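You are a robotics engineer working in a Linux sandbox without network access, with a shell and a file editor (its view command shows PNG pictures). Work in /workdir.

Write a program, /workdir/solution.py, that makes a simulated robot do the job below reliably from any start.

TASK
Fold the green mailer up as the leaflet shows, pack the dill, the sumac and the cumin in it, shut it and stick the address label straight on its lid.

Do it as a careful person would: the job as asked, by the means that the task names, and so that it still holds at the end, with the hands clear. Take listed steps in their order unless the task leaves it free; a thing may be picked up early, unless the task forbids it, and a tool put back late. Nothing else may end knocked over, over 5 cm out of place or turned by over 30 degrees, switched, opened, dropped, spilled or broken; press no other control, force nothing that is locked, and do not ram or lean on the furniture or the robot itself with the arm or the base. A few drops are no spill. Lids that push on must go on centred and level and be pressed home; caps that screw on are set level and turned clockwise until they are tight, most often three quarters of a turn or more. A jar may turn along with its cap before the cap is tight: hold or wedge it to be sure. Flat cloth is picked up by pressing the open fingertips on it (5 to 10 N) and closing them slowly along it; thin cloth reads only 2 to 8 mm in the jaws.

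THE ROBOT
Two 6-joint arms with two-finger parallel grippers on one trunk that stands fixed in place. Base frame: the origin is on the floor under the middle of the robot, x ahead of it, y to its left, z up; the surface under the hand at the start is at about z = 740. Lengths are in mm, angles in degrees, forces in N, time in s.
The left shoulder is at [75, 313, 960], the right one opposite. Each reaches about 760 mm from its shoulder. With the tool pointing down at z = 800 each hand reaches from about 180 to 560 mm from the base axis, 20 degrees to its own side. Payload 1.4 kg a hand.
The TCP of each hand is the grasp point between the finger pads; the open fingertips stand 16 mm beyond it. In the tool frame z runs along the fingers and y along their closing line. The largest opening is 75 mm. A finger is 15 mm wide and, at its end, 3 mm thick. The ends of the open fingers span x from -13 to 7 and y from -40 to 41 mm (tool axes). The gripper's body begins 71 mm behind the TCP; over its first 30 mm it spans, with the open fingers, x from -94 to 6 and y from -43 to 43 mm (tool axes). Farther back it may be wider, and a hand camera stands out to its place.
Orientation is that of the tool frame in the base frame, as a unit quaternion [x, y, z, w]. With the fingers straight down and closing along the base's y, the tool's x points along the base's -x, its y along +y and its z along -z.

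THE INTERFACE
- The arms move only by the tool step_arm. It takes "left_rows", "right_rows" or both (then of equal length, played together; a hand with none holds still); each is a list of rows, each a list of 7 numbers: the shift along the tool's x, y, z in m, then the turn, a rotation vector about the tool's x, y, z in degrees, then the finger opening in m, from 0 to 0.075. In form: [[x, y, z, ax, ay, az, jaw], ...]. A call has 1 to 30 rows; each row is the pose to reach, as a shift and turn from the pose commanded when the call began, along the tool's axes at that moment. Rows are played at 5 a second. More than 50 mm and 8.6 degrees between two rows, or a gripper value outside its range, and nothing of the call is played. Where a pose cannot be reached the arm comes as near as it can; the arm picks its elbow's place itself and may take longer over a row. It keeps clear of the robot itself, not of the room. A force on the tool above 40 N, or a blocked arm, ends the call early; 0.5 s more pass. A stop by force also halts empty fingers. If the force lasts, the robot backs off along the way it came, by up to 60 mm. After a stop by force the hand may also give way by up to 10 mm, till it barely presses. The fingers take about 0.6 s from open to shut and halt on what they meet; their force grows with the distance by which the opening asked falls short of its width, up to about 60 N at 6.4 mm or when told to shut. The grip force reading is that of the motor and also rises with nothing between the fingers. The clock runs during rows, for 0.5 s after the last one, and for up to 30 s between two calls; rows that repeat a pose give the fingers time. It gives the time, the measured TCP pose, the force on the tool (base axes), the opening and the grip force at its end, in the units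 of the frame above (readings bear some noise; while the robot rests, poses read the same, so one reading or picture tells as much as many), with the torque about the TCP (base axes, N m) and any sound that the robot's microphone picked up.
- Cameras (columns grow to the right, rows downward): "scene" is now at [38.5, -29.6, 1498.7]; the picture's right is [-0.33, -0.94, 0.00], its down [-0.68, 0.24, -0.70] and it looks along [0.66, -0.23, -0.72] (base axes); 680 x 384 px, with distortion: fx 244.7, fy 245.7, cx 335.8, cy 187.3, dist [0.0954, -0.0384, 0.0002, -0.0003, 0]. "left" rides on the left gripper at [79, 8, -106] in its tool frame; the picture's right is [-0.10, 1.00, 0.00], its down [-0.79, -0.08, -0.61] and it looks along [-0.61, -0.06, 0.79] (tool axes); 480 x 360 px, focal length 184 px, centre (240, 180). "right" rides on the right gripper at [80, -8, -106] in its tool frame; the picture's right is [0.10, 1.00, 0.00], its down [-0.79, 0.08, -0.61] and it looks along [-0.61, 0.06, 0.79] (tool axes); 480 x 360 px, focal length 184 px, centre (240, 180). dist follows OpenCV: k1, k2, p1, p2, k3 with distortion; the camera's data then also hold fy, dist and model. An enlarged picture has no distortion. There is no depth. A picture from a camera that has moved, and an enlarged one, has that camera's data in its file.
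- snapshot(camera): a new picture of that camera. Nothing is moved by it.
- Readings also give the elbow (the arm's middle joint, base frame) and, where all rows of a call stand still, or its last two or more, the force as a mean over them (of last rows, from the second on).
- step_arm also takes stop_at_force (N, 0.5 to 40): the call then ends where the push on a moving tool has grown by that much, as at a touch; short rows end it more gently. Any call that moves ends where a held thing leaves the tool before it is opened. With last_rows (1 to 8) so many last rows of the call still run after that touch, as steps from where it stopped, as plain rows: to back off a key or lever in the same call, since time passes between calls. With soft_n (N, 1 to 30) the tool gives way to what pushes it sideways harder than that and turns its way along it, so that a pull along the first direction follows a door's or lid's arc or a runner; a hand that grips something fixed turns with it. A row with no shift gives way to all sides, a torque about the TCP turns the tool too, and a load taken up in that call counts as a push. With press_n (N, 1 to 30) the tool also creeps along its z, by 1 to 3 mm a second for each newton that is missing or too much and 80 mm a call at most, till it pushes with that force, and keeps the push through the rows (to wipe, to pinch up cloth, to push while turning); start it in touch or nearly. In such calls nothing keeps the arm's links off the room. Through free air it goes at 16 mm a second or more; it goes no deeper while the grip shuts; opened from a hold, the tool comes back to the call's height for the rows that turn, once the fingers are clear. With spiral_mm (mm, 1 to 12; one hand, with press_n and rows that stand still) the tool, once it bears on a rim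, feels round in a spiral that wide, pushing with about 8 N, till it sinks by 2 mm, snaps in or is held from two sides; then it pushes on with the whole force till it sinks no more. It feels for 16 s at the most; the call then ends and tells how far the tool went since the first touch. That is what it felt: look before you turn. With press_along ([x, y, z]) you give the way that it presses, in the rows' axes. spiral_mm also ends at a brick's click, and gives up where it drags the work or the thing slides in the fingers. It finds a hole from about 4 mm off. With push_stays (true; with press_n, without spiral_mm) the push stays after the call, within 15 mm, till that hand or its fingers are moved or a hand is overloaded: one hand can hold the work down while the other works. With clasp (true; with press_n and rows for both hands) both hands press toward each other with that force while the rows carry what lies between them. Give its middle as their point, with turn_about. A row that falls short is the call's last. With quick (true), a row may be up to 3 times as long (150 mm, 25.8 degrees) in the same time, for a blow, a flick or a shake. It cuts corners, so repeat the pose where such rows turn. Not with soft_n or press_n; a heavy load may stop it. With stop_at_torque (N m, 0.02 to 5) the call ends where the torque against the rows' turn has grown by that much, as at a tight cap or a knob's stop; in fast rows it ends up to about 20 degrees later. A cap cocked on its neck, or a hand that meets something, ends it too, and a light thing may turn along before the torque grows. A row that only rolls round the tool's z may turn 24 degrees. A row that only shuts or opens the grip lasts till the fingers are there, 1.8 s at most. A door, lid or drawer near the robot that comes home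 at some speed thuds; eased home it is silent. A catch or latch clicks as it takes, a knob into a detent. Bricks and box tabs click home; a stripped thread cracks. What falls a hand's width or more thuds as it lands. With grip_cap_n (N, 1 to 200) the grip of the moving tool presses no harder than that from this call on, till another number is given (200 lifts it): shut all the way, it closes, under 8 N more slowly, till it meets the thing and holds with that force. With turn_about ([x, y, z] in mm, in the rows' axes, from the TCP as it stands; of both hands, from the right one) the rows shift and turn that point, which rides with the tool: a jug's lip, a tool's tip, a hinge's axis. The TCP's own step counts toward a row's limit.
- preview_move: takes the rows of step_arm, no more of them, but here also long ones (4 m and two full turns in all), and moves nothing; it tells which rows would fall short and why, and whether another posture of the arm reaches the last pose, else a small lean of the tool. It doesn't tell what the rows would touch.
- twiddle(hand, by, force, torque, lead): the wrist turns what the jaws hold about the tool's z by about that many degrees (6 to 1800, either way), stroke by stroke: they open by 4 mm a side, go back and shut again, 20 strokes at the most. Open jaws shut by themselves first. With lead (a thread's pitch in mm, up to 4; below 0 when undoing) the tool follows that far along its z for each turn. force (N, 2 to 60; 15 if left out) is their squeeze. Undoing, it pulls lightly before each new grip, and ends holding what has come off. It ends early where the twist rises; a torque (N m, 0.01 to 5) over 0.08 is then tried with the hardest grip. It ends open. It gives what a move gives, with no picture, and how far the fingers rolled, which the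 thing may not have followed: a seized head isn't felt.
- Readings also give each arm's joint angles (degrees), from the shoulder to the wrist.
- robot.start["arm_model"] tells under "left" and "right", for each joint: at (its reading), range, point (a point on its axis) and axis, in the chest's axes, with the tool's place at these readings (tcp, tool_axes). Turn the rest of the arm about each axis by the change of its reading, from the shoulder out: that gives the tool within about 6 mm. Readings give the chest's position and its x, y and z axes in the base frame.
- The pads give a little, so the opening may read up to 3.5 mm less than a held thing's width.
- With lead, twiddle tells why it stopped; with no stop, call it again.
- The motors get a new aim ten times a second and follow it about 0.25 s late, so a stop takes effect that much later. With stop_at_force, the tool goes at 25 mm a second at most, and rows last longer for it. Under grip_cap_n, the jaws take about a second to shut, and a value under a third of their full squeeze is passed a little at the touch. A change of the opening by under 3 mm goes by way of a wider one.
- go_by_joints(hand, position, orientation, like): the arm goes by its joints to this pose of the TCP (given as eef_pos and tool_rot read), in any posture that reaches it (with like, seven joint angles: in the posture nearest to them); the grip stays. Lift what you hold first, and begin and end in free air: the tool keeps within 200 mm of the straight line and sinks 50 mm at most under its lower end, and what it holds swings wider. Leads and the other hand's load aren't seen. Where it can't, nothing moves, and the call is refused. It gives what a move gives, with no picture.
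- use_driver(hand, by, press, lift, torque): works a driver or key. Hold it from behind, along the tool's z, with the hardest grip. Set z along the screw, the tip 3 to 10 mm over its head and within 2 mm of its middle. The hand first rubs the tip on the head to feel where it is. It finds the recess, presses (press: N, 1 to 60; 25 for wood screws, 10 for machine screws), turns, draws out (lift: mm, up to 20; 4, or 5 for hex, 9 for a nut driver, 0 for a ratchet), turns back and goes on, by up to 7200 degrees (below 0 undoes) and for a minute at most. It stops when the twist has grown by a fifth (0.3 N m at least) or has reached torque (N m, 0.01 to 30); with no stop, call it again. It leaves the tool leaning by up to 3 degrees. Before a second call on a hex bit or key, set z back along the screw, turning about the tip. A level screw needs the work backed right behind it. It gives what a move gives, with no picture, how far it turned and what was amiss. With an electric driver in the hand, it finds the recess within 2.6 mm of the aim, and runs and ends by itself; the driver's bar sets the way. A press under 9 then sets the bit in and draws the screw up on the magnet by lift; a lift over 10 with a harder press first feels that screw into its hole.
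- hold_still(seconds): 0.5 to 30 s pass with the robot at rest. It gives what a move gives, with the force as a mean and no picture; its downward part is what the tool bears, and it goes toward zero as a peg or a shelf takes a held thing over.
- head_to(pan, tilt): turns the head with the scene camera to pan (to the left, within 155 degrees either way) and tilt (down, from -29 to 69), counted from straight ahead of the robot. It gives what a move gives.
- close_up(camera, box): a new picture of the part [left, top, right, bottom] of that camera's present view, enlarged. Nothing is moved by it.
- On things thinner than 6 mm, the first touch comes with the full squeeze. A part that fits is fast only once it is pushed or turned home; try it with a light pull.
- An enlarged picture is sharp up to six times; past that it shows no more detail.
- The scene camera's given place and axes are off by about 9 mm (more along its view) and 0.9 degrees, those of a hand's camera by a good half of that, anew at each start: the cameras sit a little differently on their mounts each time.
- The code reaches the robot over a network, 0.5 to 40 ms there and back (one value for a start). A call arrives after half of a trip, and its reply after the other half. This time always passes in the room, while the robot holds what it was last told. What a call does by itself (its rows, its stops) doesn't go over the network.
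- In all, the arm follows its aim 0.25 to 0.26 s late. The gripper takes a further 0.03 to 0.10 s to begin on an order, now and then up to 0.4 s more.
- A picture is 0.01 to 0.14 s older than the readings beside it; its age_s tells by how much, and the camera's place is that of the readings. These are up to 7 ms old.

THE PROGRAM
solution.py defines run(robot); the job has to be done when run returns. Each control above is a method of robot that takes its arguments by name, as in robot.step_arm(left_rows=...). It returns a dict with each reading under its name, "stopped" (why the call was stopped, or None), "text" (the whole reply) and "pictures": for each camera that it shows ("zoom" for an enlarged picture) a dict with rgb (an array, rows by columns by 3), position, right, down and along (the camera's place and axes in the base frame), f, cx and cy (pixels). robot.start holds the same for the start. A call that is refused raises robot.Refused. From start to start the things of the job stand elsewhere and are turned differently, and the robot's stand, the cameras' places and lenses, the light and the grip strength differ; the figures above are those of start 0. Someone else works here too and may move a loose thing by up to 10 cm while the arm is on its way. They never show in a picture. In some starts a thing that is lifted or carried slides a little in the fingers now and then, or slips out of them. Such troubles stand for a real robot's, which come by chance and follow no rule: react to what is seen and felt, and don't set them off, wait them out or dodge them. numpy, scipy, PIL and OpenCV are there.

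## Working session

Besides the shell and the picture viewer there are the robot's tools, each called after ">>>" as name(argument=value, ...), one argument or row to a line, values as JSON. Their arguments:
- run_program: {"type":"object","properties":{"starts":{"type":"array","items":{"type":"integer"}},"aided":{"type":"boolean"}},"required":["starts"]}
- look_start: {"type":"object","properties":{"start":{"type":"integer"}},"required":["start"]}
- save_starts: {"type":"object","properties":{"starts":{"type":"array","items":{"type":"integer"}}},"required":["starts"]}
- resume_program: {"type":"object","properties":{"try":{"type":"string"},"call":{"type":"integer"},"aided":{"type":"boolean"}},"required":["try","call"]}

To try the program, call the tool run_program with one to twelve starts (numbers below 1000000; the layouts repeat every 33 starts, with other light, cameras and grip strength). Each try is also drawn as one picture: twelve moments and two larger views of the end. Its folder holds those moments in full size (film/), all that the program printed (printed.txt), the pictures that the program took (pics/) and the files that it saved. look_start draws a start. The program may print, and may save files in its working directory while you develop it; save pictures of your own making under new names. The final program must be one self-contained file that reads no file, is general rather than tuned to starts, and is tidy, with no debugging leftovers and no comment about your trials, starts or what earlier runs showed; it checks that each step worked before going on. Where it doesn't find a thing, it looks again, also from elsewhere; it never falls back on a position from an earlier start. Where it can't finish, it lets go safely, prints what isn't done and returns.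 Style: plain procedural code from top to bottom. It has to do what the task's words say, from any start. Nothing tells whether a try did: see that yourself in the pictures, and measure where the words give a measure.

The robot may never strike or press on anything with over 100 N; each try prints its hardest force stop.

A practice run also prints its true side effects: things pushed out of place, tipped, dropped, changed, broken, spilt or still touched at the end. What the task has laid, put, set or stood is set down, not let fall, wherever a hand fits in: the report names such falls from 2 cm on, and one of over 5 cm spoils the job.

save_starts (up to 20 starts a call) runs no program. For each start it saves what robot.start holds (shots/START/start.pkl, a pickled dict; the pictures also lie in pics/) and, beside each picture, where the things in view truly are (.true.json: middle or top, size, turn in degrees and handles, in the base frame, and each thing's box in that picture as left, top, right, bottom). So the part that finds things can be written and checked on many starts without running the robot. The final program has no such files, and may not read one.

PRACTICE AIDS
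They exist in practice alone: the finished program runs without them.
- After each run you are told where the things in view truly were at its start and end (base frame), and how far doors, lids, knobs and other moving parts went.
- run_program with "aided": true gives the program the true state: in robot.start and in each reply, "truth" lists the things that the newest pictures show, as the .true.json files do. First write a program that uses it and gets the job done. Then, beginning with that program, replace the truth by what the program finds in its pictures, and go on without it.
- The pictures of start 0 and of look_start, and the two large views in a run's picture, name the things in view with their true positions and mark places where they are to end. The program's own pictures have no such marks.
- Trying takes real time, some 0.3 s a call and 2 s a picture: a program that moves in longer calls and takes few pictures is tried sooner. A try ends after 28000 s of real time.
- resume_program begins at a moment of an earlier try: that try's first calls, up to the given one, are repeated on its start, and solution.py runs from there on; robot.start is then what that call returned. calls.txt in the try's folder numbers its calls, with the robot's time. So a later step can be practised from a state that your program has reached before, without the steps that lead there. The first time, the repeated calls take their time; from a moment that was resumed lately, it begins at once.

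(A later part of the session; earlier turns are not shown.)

```bash
cd /workdir && cat src/p2_see.py src/p3_box.py src/p3_things.py
```

```text
# ---------------------------------------------------------------- cameras

def project(cam, P):
    d = np.asarray(P, float) - cam["position"]
    depth = np.maximum(d @ cam["along"], 1.0)
    a, b = d @ cam["right"] / depth, d @ cam["down"] / depth
    if "dist" in cam:
        k1, k2, p1, p2, k3 = cam["dist"]
        r = np.minimum(a * a + b * b, 2.5)
        g = 1 + k1 * r + k2 * r ** 2 + k3 * r ** 3
        a, b = a * g + 2 * p1 * a * b + p2 * (r + 2 * a * a), b * g + p1 * (r + 2 * b * b) + 2 * p2 * a * b
    return np.stack([cam["cx"] + cam["f"] * a, cam["cy"] + cam.get("fy", cam["f"]) * b], -1)


def sample(image, uv):
    uv = (uv - 0.5).astype(np.float32)
    return cv2.remap(image, uv[..., 0], uv[..., 1], cv2.INTER_LINEAR, borderMode=cv2.BORDER_CONSTANT)


def axes_of(cam):
    return np.column_stack([cam["right"], cam["down"], cam["along"]])


def placed(cam, position, axes):
    return dict(cam, position=position, right=axes[:, 0], down=axes[:, 1], along=axes[:, 2])


def shifted(cam, x):
    return placed(cam, cam["position"] + x[:3], turn(*x[3:]) @ axes_of(cam))


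def scene_view():
    S["wide"] = S["robot"].snapshot(camera="scene")["pictures"]["scene"]
    return shifted(S["wide"], S["head"])


def scene_zoom(P, radius):
    """An enlarged picture from the head of what lies within radius of the point P."""
    cam = shifted(S["wide"], S["head"])
    height, width = cam["rgb"].shape[:2]
    u, v = project(cam, P)
    down = min(height / 2, radius * cam["f"] / np.linalg.norm(P - cam["position"]))
    across = down * width / height
    u, v = np.clip(u, across, width - across), np.clip(v, down, height - down)
    reply = S["robot"].close_up(camera="scene", box=[int(u - across), int(v - down), int(u + across), int(v + down)])
    note_picture(reply)
    return shifted(reply["pictures"]["zoom"], S["head"])


def hand_view(hand):
    cam = S["robot"].snapshot(camera=hand)["pictures"][hand]
    return on_hand(hand, cam, joints(hand)), cam


def on_hand(hand, cam, q, cal=None):
    """The hand's camera where the calibration puts it."""
    cal = S["cal"][hand] if cal is None else cal
    p, R = true_chain(hand, q, cal)[:2]
    offset, axes = S["mount"][hand]
    return placed(cam, p + R @ (offset + cal[12:15]), R @ turn(*cal[15:18]) @ axes)


def from_above(cam, z, scale):
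    """The picture laid flat at height z: rows run along x and columns along y, from (100, -700) on."""
    x, y = np.meshgrid(np.arange(100, 900, scale), np.arange(-700, 700, scale), indexing="ij")
    return sample(cam["rgb"], project(cam, np.stack([x, y, np.full_like(x, z)], -1).astype(float))).astype(np.float32)


def greenness(rgb):
    return (rgb[..., 1] - rgb[..., 0]) / (rgb[..., 1] + rgb[..., 0] + 10)


def across_rim(cam, image, P, N, s):
    """Samples the image across a rim, at s pixels outward from its points P, whose outward normals are N.

    Gives the points' pixels, the rim's normals in the picture, the samples and which points are in view.
    """
    uv = project(cam, P)
    along = project(cam, P + np.cross(UP, N)) - uv
    normal = along[:, ::-1] * [1, -1] / (np.linalg.norm(along, axis=1)[:, None] + 1e-9)
    normal *= np.sign(((project(cam, P + N) - uv) * normal).sum(1))[:, None]
    seen = (uv > 6).all(1) & (uv < np.array(image.shape[1::-1]) - 6).all(1) & ((P - cam["position"]) @ cam["along"] > 30)
    return uv, normal, sample(image, uv[:, None] + s[None, :, None] * normal[:, None]), seen


def fit_rim(cam, image, rim, x, spread, reaches):
    """Fits x, so that the points of rim(x) lie where the image, scaled from 0 to 1, falls off outward.

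    Gives x and the share of the rim that agrees.
    """
    x = guess = np.array(x, float)
    for reach in reaches:
        s = np.arange(-reach - 2, reach + 2.1, 0.5)
        uv, normal, profile, seen = across_rim(cam, image, *rim(x), s)
        fall = cv2.blur(profile[:, :-6] - profile[:, 6:], (3, 1))
        best = (fall * (1 - 0.5 * np.abs(s[3:-3]) / (reach + 1))).argmax(1)
        ok = seen & (fall[np.arange(len(uv)), best] > 0.2)
        if ok.sum() < 10:
            return x, 0
        found = uv + s[3:-3][best, None] * normal

        def misfit(x):
            return ((project(cam, rim(x)[0]) - found) * normal).sum(1)[ok]

        x = least_squares(lambda x: np.r_[misfit(x), (x - guess) / spread / 2], x, loss="cauchy", f_scale=max(0.5, reach / 6)).x
    return x, (np.abs(misfit(x)) < 1.2).sum() / len(uv)


def rectangle(width, depth, count=12):
    """Points along the rim of a rectangle and their outward normals."""
    t, half = np.linspace(-0.92, 0.92, count)[:, None], np.array([width, depth, 0]) / 2
    sides = np.array([(1, 0, 0), (0, 1, 0), (-1, 0, 0), (0, -1, 0)], float)
    return np.vstack([(n + t * cross(UP, n)) * half for n in sides]), np.repeat(sides, count, 0)


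def best_match(mask, polygon, yaws, border, scale=4):
    """Where a flat shape fits the mask best, as (x, y, yaw), and how well; a border around it should be empty."""
    half = int(np.linalg.norm(polygon, axis=1).max() + border) // scale + 2
    mask, best = cv2.copyMakeBorder(mask.astype(np.float32), *[half] * 4, cv2.BORDER_CONSTANT), (None, -np.inf)
    for yaw in yaws:
        shape = np.zeros((2 * half + 1, 2 * half + 1), np.float32)
        corners = (polygon @ turn(0, 0, yaw).T)[:, 1::-1] / scale + half
        cv2.fillPoly(shape, [np.round(corners * 16).astype(np.int32)], 1, shift=4)
        weights = (2 * shape - cv2.dilate(shape, np.ones((2 * border // scale + 1,) * 2))) / shape.sum()
        _, share, _, (column, row) = cv2.minMaxLoc(cv2.matchTemplate(mask, weights, cv2.TM_CCORR))
        if share > best[1]:
            best = np.array([100.0 + scale * row, -700 + scale * column, yaw]), share
    return best


# ---------------------------------------------------------------- the flat blank

CARD = 2.8
HALF_OUTLINE = [
    [(0, -87.5), (5.5, -89), (9.5, -93), (11, -98.5), (89.5, -98.5), (89.5, -96.5), (106, -96), (131, -81),
     (131, -52.5), (127.5, -49)],
    [(131, -47.7), (145.7, -47.7), (145.7, -43.5), (202.5, -40.5), (202.5, -12)],
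    [(202.5, 12), (202.5, 40.5), (145.7, 43.5), (145.7, 47.7), (131, 47.7)],
    [(127.5, 49), (131, 52.5), (131, 81.5), (106, 96.5), (96, 96.7)],
    [(94, 104.5), (100, 108), (112, 119), (125, 139), (125, 166), (82.5, 181), (82.5, 188)],
    [(77, 189), (77, 213), (75.3, 221.5), (70.7, 228.3), (64, 232.8), (56, 234.5), (0, 234.5)]]


def blank_polygon():
    half = np.array([p for part in HALF_OUTLINE for p in part], float)
    both = np.vstack([half, half[::-1] * [-1, 1]])
    return np.c_[both, np.zeros(len(both))]


def blank_outline():
    """Points along the blank's rim and their outward normals."""
    points, normals = [], []
    for part in HALF_OUTLINE:
        for a, b in zip(np.array(part[:-1], float), np.array(part[1:], float)):
            count, d = int(np.linalg.norm(b - a) / 5), unit(b - a)
            for k in range(count):
                x, y = a + (b - a) * (k + 0.5) / count
                points += [(x, y, 0), (-x, y, 0)]
                normals += [(d[1], -d[0], 0), (-d[1], -d[0], 0)]
    return np.array(points), np.array(normals)


def find_rim(cam, place, reach):
    """Looks for the blank's rim within reach pixels of where it is expected.

    Gives the rim points (box frame) that were found, their pixels and the rim's normals in the picture.
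    """
    P, N = blank_outline()
    P[:, 2] = np.where(((to_box(cam["position"], place) - P) * N).sum(1) > 0, 0, CARD)
    s = np.arange(-reach - 5, reach + 5.1, 0.5)
    uv, normal, profile, seen = across_rim(cam, cam["rgb"].astype(np.float32), to_world(P, place), N @ frame(place)[1].T, s)
    red, green = profile[..., 0], greenness(profile)
    lit = profile[..., 1] > 45
    if lit.sum() < 200:
        return P[:0], uv[:0], normal[:0]
    table, card = np.percentile(green[lit], [15, 85])
    k = np.arange(10, len(s) - 10)
    fits = (np.maximum(green[:, k - 6], green[:, k - 10]) > table + 0.55 * (card - table))
    fits &= (green[:, k + 5] < table + 0.3 * (card - table)) & (red[:, k + 5] > 1.3 * red[:, k - 6])
    score = (red[:, k + 2] - red[:, k - 2]) * fits
    best, i = (score * (1 - 0.5 * np.abs(s[k]) / (reach + 1))).argmax(1), np.arange(len(P))
    near = k[best][:, None] + np.arange(-3, 4)
    weight = np.maximum(red[i[:, None], near + 1] - red[i[:, None], near - 1], 0) ** 2 + 1e-6
    found = uv + ((weight * s[near]).sum(1) / weight.sum(1))[:, None] * normal
    ok = seen & (score[i, best] > 8)
    return P[ok], found[ok], normal[ok]


def fit_camera(cam, place, reaches):
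    """The camera's shift and turn that lay the blank's rim on the picture, and how many points agree."""
    x, agree = np.zeros(6), 0
    for reach in reaches:
        P, found, normal = find_rim(shifted(cam, x), place, reach)
        if len(P) < 20:
            return x, 0

        def misfit(x):
            return ((project(shifted(cam, x), to_world(P, place)) - found) * normal).sum(1)

        prior = np.array([0.03, 0.03, 0.03, 0.1, 0.1, 0.1]) * reach / 25
        x = least_squares(lambda x: np.r_[misfit(x), x * prior], x, loss="cauchy", f_scale=max(0.4, reach / 6)).x
        agree = (np.abs(misfit(x)) < 1).sum()
    return x, agree


def fit_blank(cam, place, reaches):
    """The place of the flat blank near a guess, and how many rim points agree."""
    place, agree = np.array(place, float), 0
    for reach in reaches:
        P, found, normal = find_rim(cam, place, reach)
        if len(P) < 20:
            return place, 0

        def misfit(x):
            return ((project(cam, to_world(P, x)) - found) * normal).sum(1)

        place = least_squares(misfit, place, loss="cauchy", f_scale=max(0.4, reach / 6)).x
        agree = (np.abs(misfit(place)) < 1).sum()
    return place, agree


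def search_blank(cam):
    """The rough place of the flat blank anywhere on the table, and the share of it that looks green."""
    top = from_above(cam, TABLE, 4)
    green = greenness(top)
    table = np.median(green[top[..., 1] > 60])
    return best_match((green > table + 0.16) & (top[..., 1] > 30), blank_polygon(), range(-180, 180, 4), 16)


def find_table_edge(cam, near):
    """The table's front edge as x = a + b y, from the step in brightness on the robot's side of the place near."""
    x, y = np.meshgrid(np.arange(150, near[0] - 40, 1.0), np.arange(-280, 281, 10.0) + near[1])
    rgb = sample(cam["rgb"].astype(np.float32), project(cam, np.stack([x, y, np.full_like(x, TABLE)], -1)))
    bright = np.log(cv2.blur(rgb[..., 0], (3, 1)) + 10)
    rise = np.clip(bright[:, 6:] - bright[:, :-6], 0, 0.5) * (bright[:, 6:] > np.percentile(bright[:, -30:], 60) - 0.5)
    best = (-1, None)
    for slope in np.arange(-0.3, 0.301, 0.004):
        columns = np.arange(rise.shape[1]) + np.round(slope * (y[:, :1] - near[1])).astype(int)
        inside = (columns >= 0) & (columns < rise.shape[1])
        score = (np.take_along_axis(rise, np.clip(columns, 0, rise.shape[1] - 1), 1) * inside).mean(0)
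        score = np.convolve(score, [0.2] * 5, "same")
        if score.max() > best[0]:
            best = score.max(), np.array([153 + score.argmax() - slope * near[1], slope])
    return best[1], best[0]


# ---------------------------------------------------------------- calibration of an arm

def fingertips(hand, shots):
    """The pixels of the two open fingertips in the hand's camera."""
    image = np.percentile([cam["rgb"][..., 1] for cam, _, _ in shots], 75, axis=0).astype(np.float32)
    cam, tips = placed(shots[0][0], *S["mount"][hand]), []
    for y in (-38.5, 38.5):
        guess = project(cam, [5, y, TIP])
        along = unit(guess - project(cam, [0, y, 0]))
        across = np.array([-along[1], along[0]])
        s, t = np.meshgrid(np.arange(-30, 22, 0.25), np.arange(-24, 24, 0.25), indexing="ij")
        patch = sample(image, guess + s[..., None] * along + t[..., None] * across)
        dark = patch < (np.percentile(patch[:40], 15) + np.percentile(patch[-60:], 30)) / 2
        labels = cv2.connectedComponents(dark.astype(np.uint8))[1]
        finger = labels == np.bincount(labels[:8][dark[:8]], minlength=2).argmax()
        end = np.nonzero(finger.sum(1) >= 8)[0].max()
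        tips.append(guess + s[end, 0] * along + t[0][finger[end - 4]].mean() * across)
    return np.array(tips)


def fit_arm(hand, shots, tips=None):
    """Fits the arm's calibration to where the blank shows its camera to have been. Gives each shot's misfit."""
    spread = np.r_[[3] * 6, 12, 12, 4, [1] * 3, [4] * 3, [0.5] * 3, [0.4] * 3]
    usual = np.r_[np.zeros(18), 0.4, 0, 0]
    offset, axes = S["mount"][hand]

    def misfits(cal):
        out = []
        for cam, q, seen in shots:
            guess = on_hand(hand, cam, q, cal)
            spin = turn_of(axes_of(seen) @ axes_of(guess).T)
            slip = seen["position"] + 150 * seen["along"] - guess["position"] - 150 * guess["along"]
            out.append(np.r_[slip, 4 * spin])
        return np.array(out)

    def residuals(cal):
        out = np.r_[(misfits(cal) * weights[:, None]).ravel(), 0.7 * (cal - usual) / spread]
        if tips is None:
            return out
        cam = placed(shots[0][0], offset + cal[12:15], turn(*cal[15:18]) @ axes)
        return np.r_[out, 3 * (project(cam, [[5.8, -38.5, 15.3], [5.8, 38.5, 15.3]]) - tips).ravel()]

    cal, weights = S["cal"][hand], np.ones(len(shots))
    for _ in range(2 if tips is None else 5):
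        r = residuals(cal)
        J = np.array([(residuals(cal + 0.01 * e) - r) / 0.01 for e in np.eye(len(cal))]).T
        cal = cal - np.linalg.lstsq(J, r, rcond=None)[0]
        weights = 1 / np.sqrt(1 + (misfits(cal) ** 2).sum(1) / 9)
    S["cal"][hand] = cal
    return np.linalg.norm(misfits(cal), axis=1)


# ---------------------------------------------------------------- the mailer's panels

# For each panel: the panel that it hangs on, a point of the crease in the flat blank, and the crease's direction.
CREASES = {"front": ("base", (0, -46.5), (-1, 0, 0)), "back": ("base", (0, 46.5), (1, 0, 0)),
           "lid": ("back", (0, 99), (1, 0, 0)), "tuck": ("lid", (0, 188), (1, 0, 0))}
for _hand, _side in ((LEFT, -1), (RIGHT, 1)):
    for _name, _parent, _x in (("front ear", "front", 89.5), ("back ear", "back", 89.5), ("outer", "base", 93),
                               ("top", _hand + " outer", 145.7), ("inner", _hand + " top", 152.8), ("wing", "lid", 81.7)):
        CREASES[_hand + " " + _name] = (_parent, (_side * _x, 0), (0, -_side, 0))


def panel(fold, name):
    """Shift and turn that take a panel from the flat blank to where these crease angles put it."""
    if name == "base":
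        return np.zeros(3), np.eye(3)
    parent, (x, y), axis = CREASES[name]
    p, R = panel(fold, parent)
    Q, o = turn(*np.multiply(axis, fold.get(name, 0))), np.array([x, y, CARD / 2])
    return p + R @ (o - Q @ o), R @ Q


def on(fold, name, P):
    p, R = panel(fold, name)
    return p + np.asarray(P, float) @ R.T


# ---------------------------------------------------------------- finding the label

FEEDER = 75.0  # the label's height over the table
LABEL = np.array([(25, 35, 0), (-25, 35, 0), (-25, -35, 0), (25, -35, 0)], float)


def paper(cam, P, size):
    """How much like white paper each pixel is near the point P, with print up to size across wiped out."""
    pixels = size * cam["f"] / np.linalg.norm(P - cam["position"])
    light = cv2.GaussianBlur(cam["rgb"].astype(np.float32).min(2), (0, 0), 0.6)
    light = cv2.morphologyEx(light, cv2.MORPH_CLOSE, np.ones((int(pixels) | 1,) * 2))
    white = np.percentile(sample(light, project(cam, P + rectangle(24, 24)[0])[None]), 70)
    return np.clip(light / (white + 1), 0, 1)


def label_rim(x):
    """The label's rim on the feeder, for x = (x, y, yaw, height)."""
    P, N = rectangle(50, 70)
    return to_world(P + x[3] * UP, x), N @ frame(x)[1].T


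def search_label(cam):
    """The rough place of the white label on the front of its dark feeder, and how well that fits."""
    light = from_above(cam, TABLE + FEEDER, 2).min(2)
    light = np.clip(cv2.morphologyEx(light, cv2.MORPH_CLOSE, np.ones((3, 3))) / np.percentile(light[50:250], 80), 0, 1)
    return best_match(light - 0.25, LABEL, range(-140, -39, 5), 12, 2)


def see_label():
    """The label's place on its feeder as (x, y, yaw, height), seen from the head."""
    place, share = search_label(scene_view())
    zoom = scene_zoom(to_world([0, 0, FEEDER], place), 70)
    x, agree = fit_rim(zoom, paper(zoom, to_world([0, 0, FEEDER], place), 3), label_rim, [*place, FEEDER], [20, 20, 20, 0.01], (16, 8, 3))
    if agree < 0.5:
        raise Trouble("the label was not found")
    return x
```

```bash
cd /workdir && cat src/p4_ready.py src/p5_fold.py
```

```text
# ---------------------------------------------------------------- getting ready

SIDE = {LEFT: -1, RIGHT: 1}
SQUARE = turn(0, 0, -90)
SURVEY = [(0, 10, 0, 60, 30, 120), (-45, 20, -10, 40, -10, 90), (-90, 0, -15, 0, 0, 70), (-130, 15, -10, -50, 0, 80),
          (-90, 45, 0, 30, 10, 90), (-90, 55, -10, -40, 60, 90), (-45, 0, -30, 0, 40, 80), (0, 0, -35, 40, 20, 80),
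          (0, 35, 0, 120, 40, 80), (20, 20, -20, 100, 120, 70), (50, 15, 0, 60, 80, 80), (0, 0, 15, 40, -40, 70)]


def own_axes(hand, camera, lean_out=0, lean_y=0):
    """Tool axes in the box frame, given as for the right hand and mirrored for the left."""
    return grip_axes(camera if hand == RIGHT else 180 - camera, SIDE[hand] * lean_out, lean_y)


def parked(hand, jaw=75):
    return np.array([290, -SIDE[hand] * 400, 930.0]), SQUARE @ own_axes(hand, -40), jaw, np.zeros(3)


def settle(hand):
    """Sends the arm by its joints to its aim, so that the commanded pose is known exactly."""
    p, R = command(hand, S["aim"][hand])
    S["reply"] = S["robot"].go_by_joints(hand=hand, position=p.tolist(),
                                         orientation=Rotation.from_matrix(R).as_quat().tolist())
    S["sent"][hand] = p, R


def wake_up():
    start = S["robot"].start
    S.update(reply=start, head=np.zeros(6), box=np.array([400, 0, -90.0]),
             model={}, cal={}, mount={}, sent={}, aim={}, q={}, lead={}, bias={}, fold={})
    for hand in HANDS:
        S["model"][hand] = arm_model(start, hand)
        S["cal"][hand] = np.r_[np.zeros(18), 0.4, 0, 0]
        (p, R), cam = reading(hand), start["pictures"][hand]
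        S["mount"][hand] = R.T @ (cam["position"] - p), R.T @ axes_of(cam)
        take_over(hand, 75)
    S["reply"] = S["robot"].head_to(pan=0, tilt=62)
    move(step=45, left=[parked(LEFT)], right=[parked(RIGHT)])
    for hand in HANDS:
        settle(hand)


def find_flat_blank():
    cam = scene_view()
    place, share = search_blank(cam)
    if share < 0.4:
        raise Trouble("the flat mailer was not found")
    S["box"] = fit_blank(cam, place, (8, 4, 3))[0]
    zoom = scene_zoom(to_world([0, 60, 0]), 200)
    S["box"] = fit_blank(zoom, S["box"], (20, 10, 5, 3))[0]
    return zoom


def survey():
    """Finds the blank, and sets the head's camera right by the blank's known size."""
    zoom = find_flat_blank()
    S["head"] = S["head"] + fit_camera(zoom, S["box"], (6, 4, 3))[0]
    S["edge"] = find_table_edge(shifted(S["wide"], S["head"]), S["box"])[0]
    note_frame()


def calibration_shot(hand, shots):
    cam, raw = hand_view(hand)
    x, agree = fit_camera(cam, S["box"], (40, 25, 12, 6, 3, 3) if len(shots) < 4 else (18, 10, 5, 3))
    if agree > 60:
        shots.append((raw, joints(hand), shifted(cam, x)))
        fit_arm(hand, shots)


def finish_calibration(hand, shots):
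    misfit = fit_arm(hand, shots, fingertips(hand, shots))
    log(hand, len(misfit), misfit.mean(), misfit.max(), S["cal"][hand][12:15])


def calibrate_arms():
    """Each hand looks at the blank from many sides, which shows where its readings are off."""
    middle = np.array([np.clip(S["box"][0], 385, 430), np.clip(S["box"][1], -60, 60), -90])
    for hand in HANDS:
        shots = []
        for camera, lean_out, lean_y, x, y, z in SURVEY:
            aim = pose([SIDE[hand] * x, y, z], own_axes(hand, camera, lean_out, lean_y), 75, place=middle)
            if solve(hand, aim[0], aim[1], S["q"][hand])[1] < 1:
                move(step=45, **{hand: [aim, aim]})
                calibration_shot(hand, shots)
        finish_calibration(hand, shots)
        move(step=45, **{hand: [parked(hand)]})


# ---------------------------------------------------------------- folding

STOP = 136  # the creases of the walls go no farther


def fingertip(P, Q, push=(0, 0, 0), place=None):
    """An aim that puts the lowest corner of the shut fingertips at the height of P."""
    corners = np.array([(x, y, 0) for x in (-7, 5) for y in (-3, 3)]) @ Q.T
    return pose(np.asarray(P, float) - corners[:, 2].min() * UP, Q, 0, push, place)


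# Where the fingertips press to drag the mailer (outward, height), how far the hands lean out and how hard they press.
FLAT_HOLD, SHUT_HOLD = (122, CARD, 12, 10), (68, 55.5, 33, 4)


def drag(goal, hold=FLAT_HOLD):
    """Slides the mailer over the table with both hands' fingertips pressed on it."""
    out, height, lean, press = hold
    held, none, down = S["box"], np.zeros(3), -press * UP

    def aim(hand, place, gap=0, push=none):
        P = to_world([SIDE[hand] * out, 0, 0], place)
        Q = own_axes(hand, 0, lean, -np.clip((P[0] - 390) / 8, 0, 22))
        return fingertip([0, 0, height + gap], Q, SQUARE.T @ push, [P[0], P[1], -90])

    travel(**{hand: [aim(hand, held, gap) for gap in (110 - height, 12)] for hand in HANDS})
    move(step=6, **{hand: [aim(hand, held), aim(hand, held, 0, down)] for hand in HANDS})
    for _ in range(4):
        error, path = goal - S["box"], {}
        if (np.abs(error) < [3, 10, 2]).all():
            break
        for hand in HANDS:
            way = aim(hand, held + error)[0] - aim(hand, held)[0]
            pull = press / 4 * way / max(np.linalg.norm(way), 12)
            path[hand] = [aim(hand, held + error * t, 0, down + pull) for t in (0, 0.33, 0.67, 1, 1)]
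        move(step=10, **path)
        held, S["box"] = held + error, goal
        locate()
        log("dragged", S["box"] - goal)
    feet = {hand: np.r_[where(hand)[0][:2], S["aim"][hand][0][2]] for hand in HANDS}
    move(step=25, **{hand: [(feet[hand] + z * UP, S["aim"][hand][1], 0, push) for z, push in ((0, down), (4, none), (60, none))]
                     for hand in HANDS})
    locate()
    rq("off", *HANDS)


def edge_at(y):
    return S["edge"][0] + S["edge"][1] * y


def square_blank():
    """Lays the blank square to the robot, with its front wall over the table's edge."""
    y = np.clip(S["box"][1], -40, 40)
    goal = np.array([max(min(edge_at(y) + 68, 345), edge_at(y) + 25), y, -90 - np.degrees(S["edge"][1])])
    log("edge", S["edge"], "goal", goal)
    drag(goal)


def peak_for(rest):
    """How far a crease has to be bent and held to stay at rest."""
    return 18 + rest / 0.66


def lever_aim(angle, loaded, x=-52):
    """The left hand's slanted finger under the tuck flap, with the back wall at that angle."""
    fold = {"back": angle, "lid": loaded * np.interp(angle, [0, 25, 100], [0, 11, 6])}
    P = on(fold, "tuck", [x, 200, -5 - 18 * max(0, cos(angle + 14))])
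    far = np.clip((to_world(P)[0] - 545) / 2.5, 0, 16)
    return pose(P, grip_axes(-90, -55, -far), 0, 1.5 * loaded * panel(fold, "tuck")[1][:, 2])


def lever_lid(start, peak, seconds=4):
    """Bends the back wall to peak by the tuck flap, lets it spring back and draws the finger out."""
    move(step=18, left=[lever_aim(angle, 1) for angle in np.linspace(start, peak, 9)])
    wait(seconds)
    rq("peak", *HANDS); peek(); scene_zoom(to_world([0, 50, 20]), 50); angs()
    low = 0.66 * (peak - 18) - 10
    move(step=25, left=[lever_aim(angle, 0) for angle in np.linspace(peak, low, 6)] + [lever_aim(low, 0, -150)])


def raise_lid():
    """Tips the blank over the table's edge, gets a finger under the tuck flap and lifts the back wall by it."""
    edge = edge_at(S["box"][1]) - S["box"][0]
    spot, press = np.array([25, max(edge - 22, -91), CARD]), grip_axes(0, 5, 18 if S["box"][0] < 330 else 0)
    beside = lever_aim(16, 0, -150)
    travel(right=[fingertip(spot + z * UP, press) for z in (60, 10)],
           left=[(beside[0] + 70 * UP, *beside[1:]), beside])
    trim(RIGHT)
    move(step=2.5, right=[fingertip(spot, press), fingertip(spot + [0, 1, -0.38 * (edge - spot[1])], press)])
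    rq("tipped", RIGHT)
    move(step=25, left=[lever_aim(16, 0)])
    move(step=5, right=[fingertip(spot + 14 * UP, press)])
    spot, pin = np.array([55, max(5, edge + 48), CARD]), grip_axes(0, 33, 0)
    move(right=[fingertip(spot + z * UP, pin) for z in (55, 25)])
    move(step=5, right=[fingertip(spot, pin), fingertip(spot, pin, -18 * UP)])
    locate()
    rq("pinned", *HANDS)
    lever_lid(20, 80)
    move(step=20, right=[fingertip(spot, pin), fingertip(spot + [20, -10, 60], pin)])
    locate()
    rq("raised", *HANDS)


def working_place():
    y = np.clip(S["box"][1], -40, 40)
    return np.array([max(372, edge_at(y) + 50), y, -90])


def move_back():
    drag(working_place())


def wall_grip(x, tilt, angle, jaw, lean, push=(0, 0, 0), out=0):
    """A hand on the front wall, which stands at angle to the table while the base is tipped back by tilt."""
    crease = np.array([x, 46.5 - 93 * cos(tilt), CARD / 2 + 93 * sin(tilt)])
    Q = turn(90 - angle, 0, 0) @ grip_axes(0 if lean > 0 else 180, lean)
    return pose(crease + 24 * np.array([0, -cos(angle), sin(angle)]) - out * Q[:, 2], Q, jaw, push)


def raise_front():
    """Presses the lid down, which lifts the front wall off the table, takes that wall and folds it up."""
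    tilt, press = S["fold"]["back"], own_axes(LEFT, -20, 20, -15)
    lid = [fingertip(on({"back": angle}, "lid", [-25, 128, CARD + gap]), press)
           for angle, gap in ((tilt, 60), (tilt, 14), *((a, 1) for a in np.linspace(tilt, 0, 5)))]
    travel(left=lid[:2], right=[pose([120, -70, 190], grip_axes(0, 10, -20), 70)])
    move(step=10, left=lid[2:] + [fingertip([-25, 128, CARD], press, -8 * UP)])
    rq("pressed", LEFT); peek()
    start = max(tilt, 56)
    grip = wall_grip(40, tilt, tilt, 70, 5)[0], wall_grip(40, tilt, start, 70, 5)[1], 70, np.zeros(3)
    travel(right=[(grip[0] - 55 * grip[1][:, 2], *grip[1:])])
    move(step=15, right=[grip])
    move(right=[changed(RIGHT, jaw=jaw) for jaw in (50, 30, 15, 0, 0)])
    rq("gripped", *HANDS); peek()
    move(step=25, left=[fingertip([-25, 128, CARD], press), fingertip([-60, 120, 60], press), fingertip([-190, 60, 110], press)])
    move(step=10, right=[wall_grip(40, tilt * (1 - t), start + (80 - start) * t, 0, 5, -5 * t * UP) for t in np.linspace(0.1, 1, 6)])
    rq("down", RIGHT)
    move(right=[wall_grip(40, 0, angle, 0, 5, -9 * UP) for angle in (85, 95, 105, 110)])
    wait(3)
    rq("over", RIGHT); peek()
    move(right=[wall_grip(40, 0, angle, 0, 5, -4 * UP) for angle in (100, 85, 75)])
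    move(right=[wall_grip(40, 0, 75, jaw, 5) for jaw in (30, 60)] + [wall_grip(40, 0, 75, 60, 5, out=45)])
    locate()
    rq("let", RIGHT)


def touching(P, normal, Q, push=0):
    """An aim that brings the shut fingertips against a panel at its point P and pushes along the normal."""
    corners = np.array([(x, y, 0) for x in (-7, 5) for y in (-3, 3)]) @ Q.T
    return pose(P - (corners @ normal).max() * normal, Q, 0, push * normal)


def crease_front():
    """The left hand pins the base while the right lays the front wall far over it."""
    spot, pin, Q = np.array([-35, 16, CARD]), own_axes(LEFT, -90, 30, -8), own_axes(RIGHT, 0, 30, -8)

    def aim(angle, push, gap=0):
        fold = {"front": angle}
        return touching(on(fold, "front", [30, -87, -gap]), panel(fold, "front")[1][:, 2], Q, push)

    start, peak = S["fold"]["front"], STOP + 6
    behind = aim(start, 0, 22)
    travel(left=[fingertip(spot + z * UP, pin) for z in (90, 14)], right=[(behind[0] + 70 * UP, *behind[1:]), behind])
    move(step=5, left=[fingertip(spot, pin), fingertip(spot, pin, -19 * UP)])
    rq("pinned", *HANDS)
    move(step=10, right=[aim(a, np.interp(a, [start, 110], [0, 5.5])) for a in np.linspace(start, peak, 10)])
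    wait(4)
    rq("creased", *HANDS); peek()
    move(step=15, right=[aim(a, 0) for a in np.linspace(peak, 80, 5)] + [aim(80, 0, 10)])
    move(step=25, left=[fingertip(spot + d, pin) for d in ([0, 0, 0], [0, 0, 65], [-150, -20, 110])],
         right=[changed(RIGHT, d) for d in ([0, 0, 0], [20, 0, 70], [120, 20, 90])])
    locate()
    rq("let", *HANDS)


def crease_back():
    """The right hand holds the right flap down while the left lays the lid far over the base."""
    Q, start = grip_axes(-90), S["fold"]["back"] - 10
    beside = lever_aim(start, 0, -150)
    travel(right=[pose([182, 15, z], Q, 34) for z in (110, 16)], left=[(beside[0] + 30 * UP, *beside[1:]), beside])
    move(step=6, right=[pose([182, 15, CARD], Q, 34), pose([182, 15, CARD], Q, 34, -21 * UP)])
    move(step=25, left=[lever_aim(start, 0)])
    rq("held", *HANDS)
    lever_lid(start + 5, STOP + 5, 8)
    see("back")
    tip, R = S["aim"][LEFT][:2]
    move(step=35, right=[pose(P, Q, 34) for P in ([182, 15, CARD], [185, 0, 60], [185, -50, 110])],
         left=[changed(LEFT, [-50, 0, 0]), changed(LEFT, [-50, -60, -10]), pose([-185, -50, 110], own_axes(LEFT, -60, 20, -10), 0)])
    locate()
    rq("let", *HANDS); see("back")


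def front_grip(hand, jaw, x=60, z=26, push=0):
    """A hand astride the upright front wall."""
    return pose([SIDE[hand] * x, -46.5, z], own_axes(hand, 0, 28, 1 if "left top" in S["fold"] and S["fold"]["left top"] > 45 else -2), jaw, -push * UP)


def hold_front(hand, x=60, z=26):
    """Takes the front wall and presses the mailer on the table with it."""
    travel(**{hand: [front_grip(hand, 45, x + 25, 100), front_grip(hand, 45, x + 12, 62)]})
    move(step=15, **{hand: [front_grip(hand, 45, x, z)]})
    trim(hand)
    move(**{hand: [front_grip(hand, jaw, x, z) for jaw in (25, 10, 0, 0)] + [front_grip(hand, 0, x, z, 10)]})
    locate()
    rq("hold", hand)


def let_go(hand):
    move(**{hand: [changed(hand, push=(0, 0, 0))] + [changed(hand, jaw=jaw, push=(0, 0, 0)) for jaw in (20, 40, 40)]})
    move(step=25, **{hand: [changed(hand, [SIDE[hand] * x, 0, z]) for x, z in ((15, 50), (80, 80))]})


# How the pushing hand is held (camera, lean outward, lean to the lid) as an ear turns from -10 to 150 degrees.
EAR_TOOL = {"back": [(-90, 38, 8), (-90, 42, -5), (-85, 42, -24), (-40, 37, -27), (-5, 33, -24), (0, 28, -24)],
            "front": [(10, 22, -18), (10, 28, -15), (0, 32, -14), (0, 36, -8), (0, 38, 0), (0, 38, 0)]}


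def ear_aim(hand, wall, angle, push=0, gap=0):
    name = f"{hand} {wall} ear"
    fold = {wall: S["fold"][wall], name: angle}
    tool = [np.interp(angle, np.linspace(-10, 150, 6), column) for column in np.transpose(EAR_TOOL[wall])]
    P = on(fold, name, [SIDE[hand] * 118, 62 if wall == "back" else -60, -gap])
    return touching(P, panel(fold, name)[1][:, 2], own_axes(hand, *tool), push)


def fold_ear(hand, wall):
    start, peak = S["fold"].get(f"{hand} {wall} ear", 0), 158 if wall == "back" else 138
    behind = ear_aim(hand, wall, start, gap=20)
    out = to_world([SIDE[hand], 0, 0]) - to_world([0, 0, 0])
    travel(**{hand: [(behind[0] + 45 * out + z * UP, *behind[1:]) for z in (80, 10)] + [behind]})
    trim(hand)
    rq("behind", hand)
    move(step=10, **{hand: [ear_aim(hand, wall, a, 1.5) for a in np.linspace(start, 86, 6)]})
    rq("half", hand); peek()
    move(step=10, **{hand: [ear_aim(hand, wall, a, 1.5) for a in np.linspace(86, peak, 6)[1:]]})
    wait(3)
    rq("peak", *HANDS); peek()
    move(step=20, **{hand: [ear_aim(hand, wall, a) for a in np.linspace(peak, 70, 4)]})
    move(step=30, **{hand: [changed(hand, [SIDE[hand] * x, 0, z]) for x, z in ((30, 10), (70, 80))]})
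    locate()
    rq("let", hand)


def other(hand):
    return LEFT if hand == RIGHT else RIGHT


def fold_ears(hand):
    hold_front(other(hand))
    for wall in ("back", "front"):
        fold_ear(hand, wall)


def left_ears():
    fold_ears(LEFT)
    let_go(RIGHT)
    locate()


def right_ears():
    fold_ears(RIGHT)


def end_grip(hand, jaw, y=7, z=7, lean=0, push=0):
    """A hand astride the mailer's end."""
    return pose([SIDE[hand] * 89.5, y, z], own_axes(hand, -90, lean, -33), jaw, -push * UP)


def hold_ears():
    """Takes both ears of the right end in one pinch and draws them down, which stands both walls upright."""
    hand = RIGHT
    travel(right=[end_grip(hand, 40, -25, 100), end_grip(hand, 40, 8, 55)])
    move(step=15, right=[end_grip(hand, 40, 20, 26)])
    trim(hand)
    move(right=[end_grip(hand, jaw, 20, 26) for jaw in (20, 8, 0, 0, 0)], grip_cap_n=5)
    rq("one", hand); see("back")
    move(step=4, right=[end_grip(hand, 0, 12, 14), end_grip(hand, 0, 10, 10)])
    rq("drawn", hand); see("back")
    move(right=[end_grip(hand, 25, 10, 10), end_grip(hand, 25, 8, 16)])
    trim(hand)
    see("back")
    move(right=[end_grip(hand, jaw, 8, 16) for jaw in (8, 0, 0, 0)])
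    rq("both", hand); see("back")
    move(step=3, right=[end_grip(hand, 0, 5, 8), end_grip(hand, 0, 5, 7)])
    rq("drawn", hand); see("back")
    move(right=[end_grip(hand, 0, 5, 7, push=4)] * 2, grip_cap_n=200)
    let_go(LEFT)
    locate()
    rq("held", hand); see("back", "front")


def side_aim(hand, P, lean, jaw, push=(0, 0)):
    """The hand at a side wall with the tip of its upper finger at P, which is given as (outward, up)."""
    Q = own_axes(hand, -90, lean, -np.interp(lean, [0, 37, 50], [24, 22, 10]))
    across = Q[:, 1] * np.sign(Q[0, 1]) * SIDE[hand]
    return pose([SIDE[hand] * P[0], -12, P[1]] + across * jaw / 2, Q, jaw, [SIDE[hand] * push[0], 0, push[1]])


def flap_aim(hand, angle, load):
    """The upper finger under the straight side flap, which stands at angle."""
    P = np.array([93, 1.4]) + 96 * np.array([cos(angle), sin(angle)]) + 4 * np.array([sin(angle), -cos(angle)])
    P[1] = max(P[1], 6)
    return side_aim(hand, P, 50, np.interp(angle, [20, 75], [0, 56]), load * np.array([-sin(angle), cos(angle)]))


def roll_aim(hand, roll, load):
    """The upper finger on the inner wall, rolled over by that angle, and the lower one beside the outer wall."""
    fold = {"right outer": 90, "right top": min(roll, 90), "right inner": max(roll - 90, 0)}
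    P = on(fold, "right inner", [189, 0, -np.interp(roll, [0, 40], [2, 0])])[::2]
    knots = [0, 30, 60, 90, 120, 150, 180]
    lean, jaw = (np.interp(roll, knots, v) for v in ([50, 50, 46, 37, 21, 6, 0], [56, 62, 67, 60, 46, 29, 9]))
    return side_aim(hand, P, lean, jaw, load * np.array([-max(cos(roll), 0), -sin(roll)]))


def raised(aim, height):
    return (aim[0] + height * UP, *aim[1:])


def roll_side(hand):
    holder, height = other(hand), 60
    tip, R = S["aim"][holder][:2]
    grip = (tip, R, 0, np.zeros(3))
    tilt = turn(*to_world([0, -3 * SIDE[holder], 0]) - to_world([0, 0, 0]))
    move(step=20, **{holder: [grip, raised(grip, height + 3)]})
    travel(**{hand: [raised(side_aim(hand, P, lean, 0), height) for P, lean in (((215, 60), 40), ((228, 15), 50), ((228, -14), 50))]})
    rq("lifted", *HANDS)
    move(step=15, **{hand: [raised(flap_aim(hand, 0, 0), height - 20)]})
    move(step=10, **{holder: [(tip + height * UP, tilt @ R, 0, np.zeros(3))], hand: [raised(flap_aim(hand, 12, 1.5), height)]})
    rq("under", *HANDS); peek((SIDE[hand] * 100, 0, 60), 130)
    steps = list(zip(np.linspace(20, 90, 8), height * np.array([1, 1, 0.8, 0.6, 0.4, 0.2, 0.05, 0])))
    move(step=12, **{hand: [raised(flap_aim(hand, a, 1.5), z) for a, z in steps],
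                     holder: [(tip + z * UP, tilt @ R, 0, -4 * UP * (z == 0)) for a, z in steps]})
    locate()
    rq("up", *HANDS); see("back", "front")
    move(step=6, **{hand: [roll_aim(hand, r, 3.2) for r in np.linspace(0, 180, 19)]})
    rq("rolled", *HANDS); peek((SIDE[hand] * 80, 0, 40), 90)
    for _ in range(2):
        move(step=2, **{hand: [changed(hand, [0, 0, -4])]})
        rq("press", hand); peek((SIDE[hand] * 80, 0, 40), 90)
    move(**{hand: [changed(hand, jaw=jaw, push=(0, 0, 0)) for jaw in (12, 20, 30)]})
    rq("open", hand); peek((SIDE[hand] * 80, 0, 40), 90); see("back", "front")


def roll_left():
    roll_side(LEFT)


def leave_end(hand):
    """Opens the fingers and lifts them off the mailer's end."""
    move(**{hand: [changed(hand, jaw=jaw, push=(0, 0, 0)) for jaw in (10, 20, 30, 30)]})
    move(step=25, **{hand: [changed(hand, d) for d in ([0, -22, 55], [SIDE[hand] * 40, -35, 85])]})


def change_hands():
    locate()
    move(step=8, left=[end_grip(LEFT, 30, -4, 14)])
    trim(LEFT)
    move(left=[end_grip(LEFT, jaw, -4, 14) for jaw in (20, 10, 0, 0)])
    leave_end(RIGHT)
    locate()
    rq("changed", *HANDS); see("back", "front")


def roll_right():
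    roll_side(RIGHT)


def free_box():
    leave_end(RIGHT)
    leave_end(LEFT)
    travel(left=[parked(LEFT)], right=[parked(RIGHT)])
    locate()
    peek(); see("back", "front", "left inner", "right inner"); log(true_angles())
```

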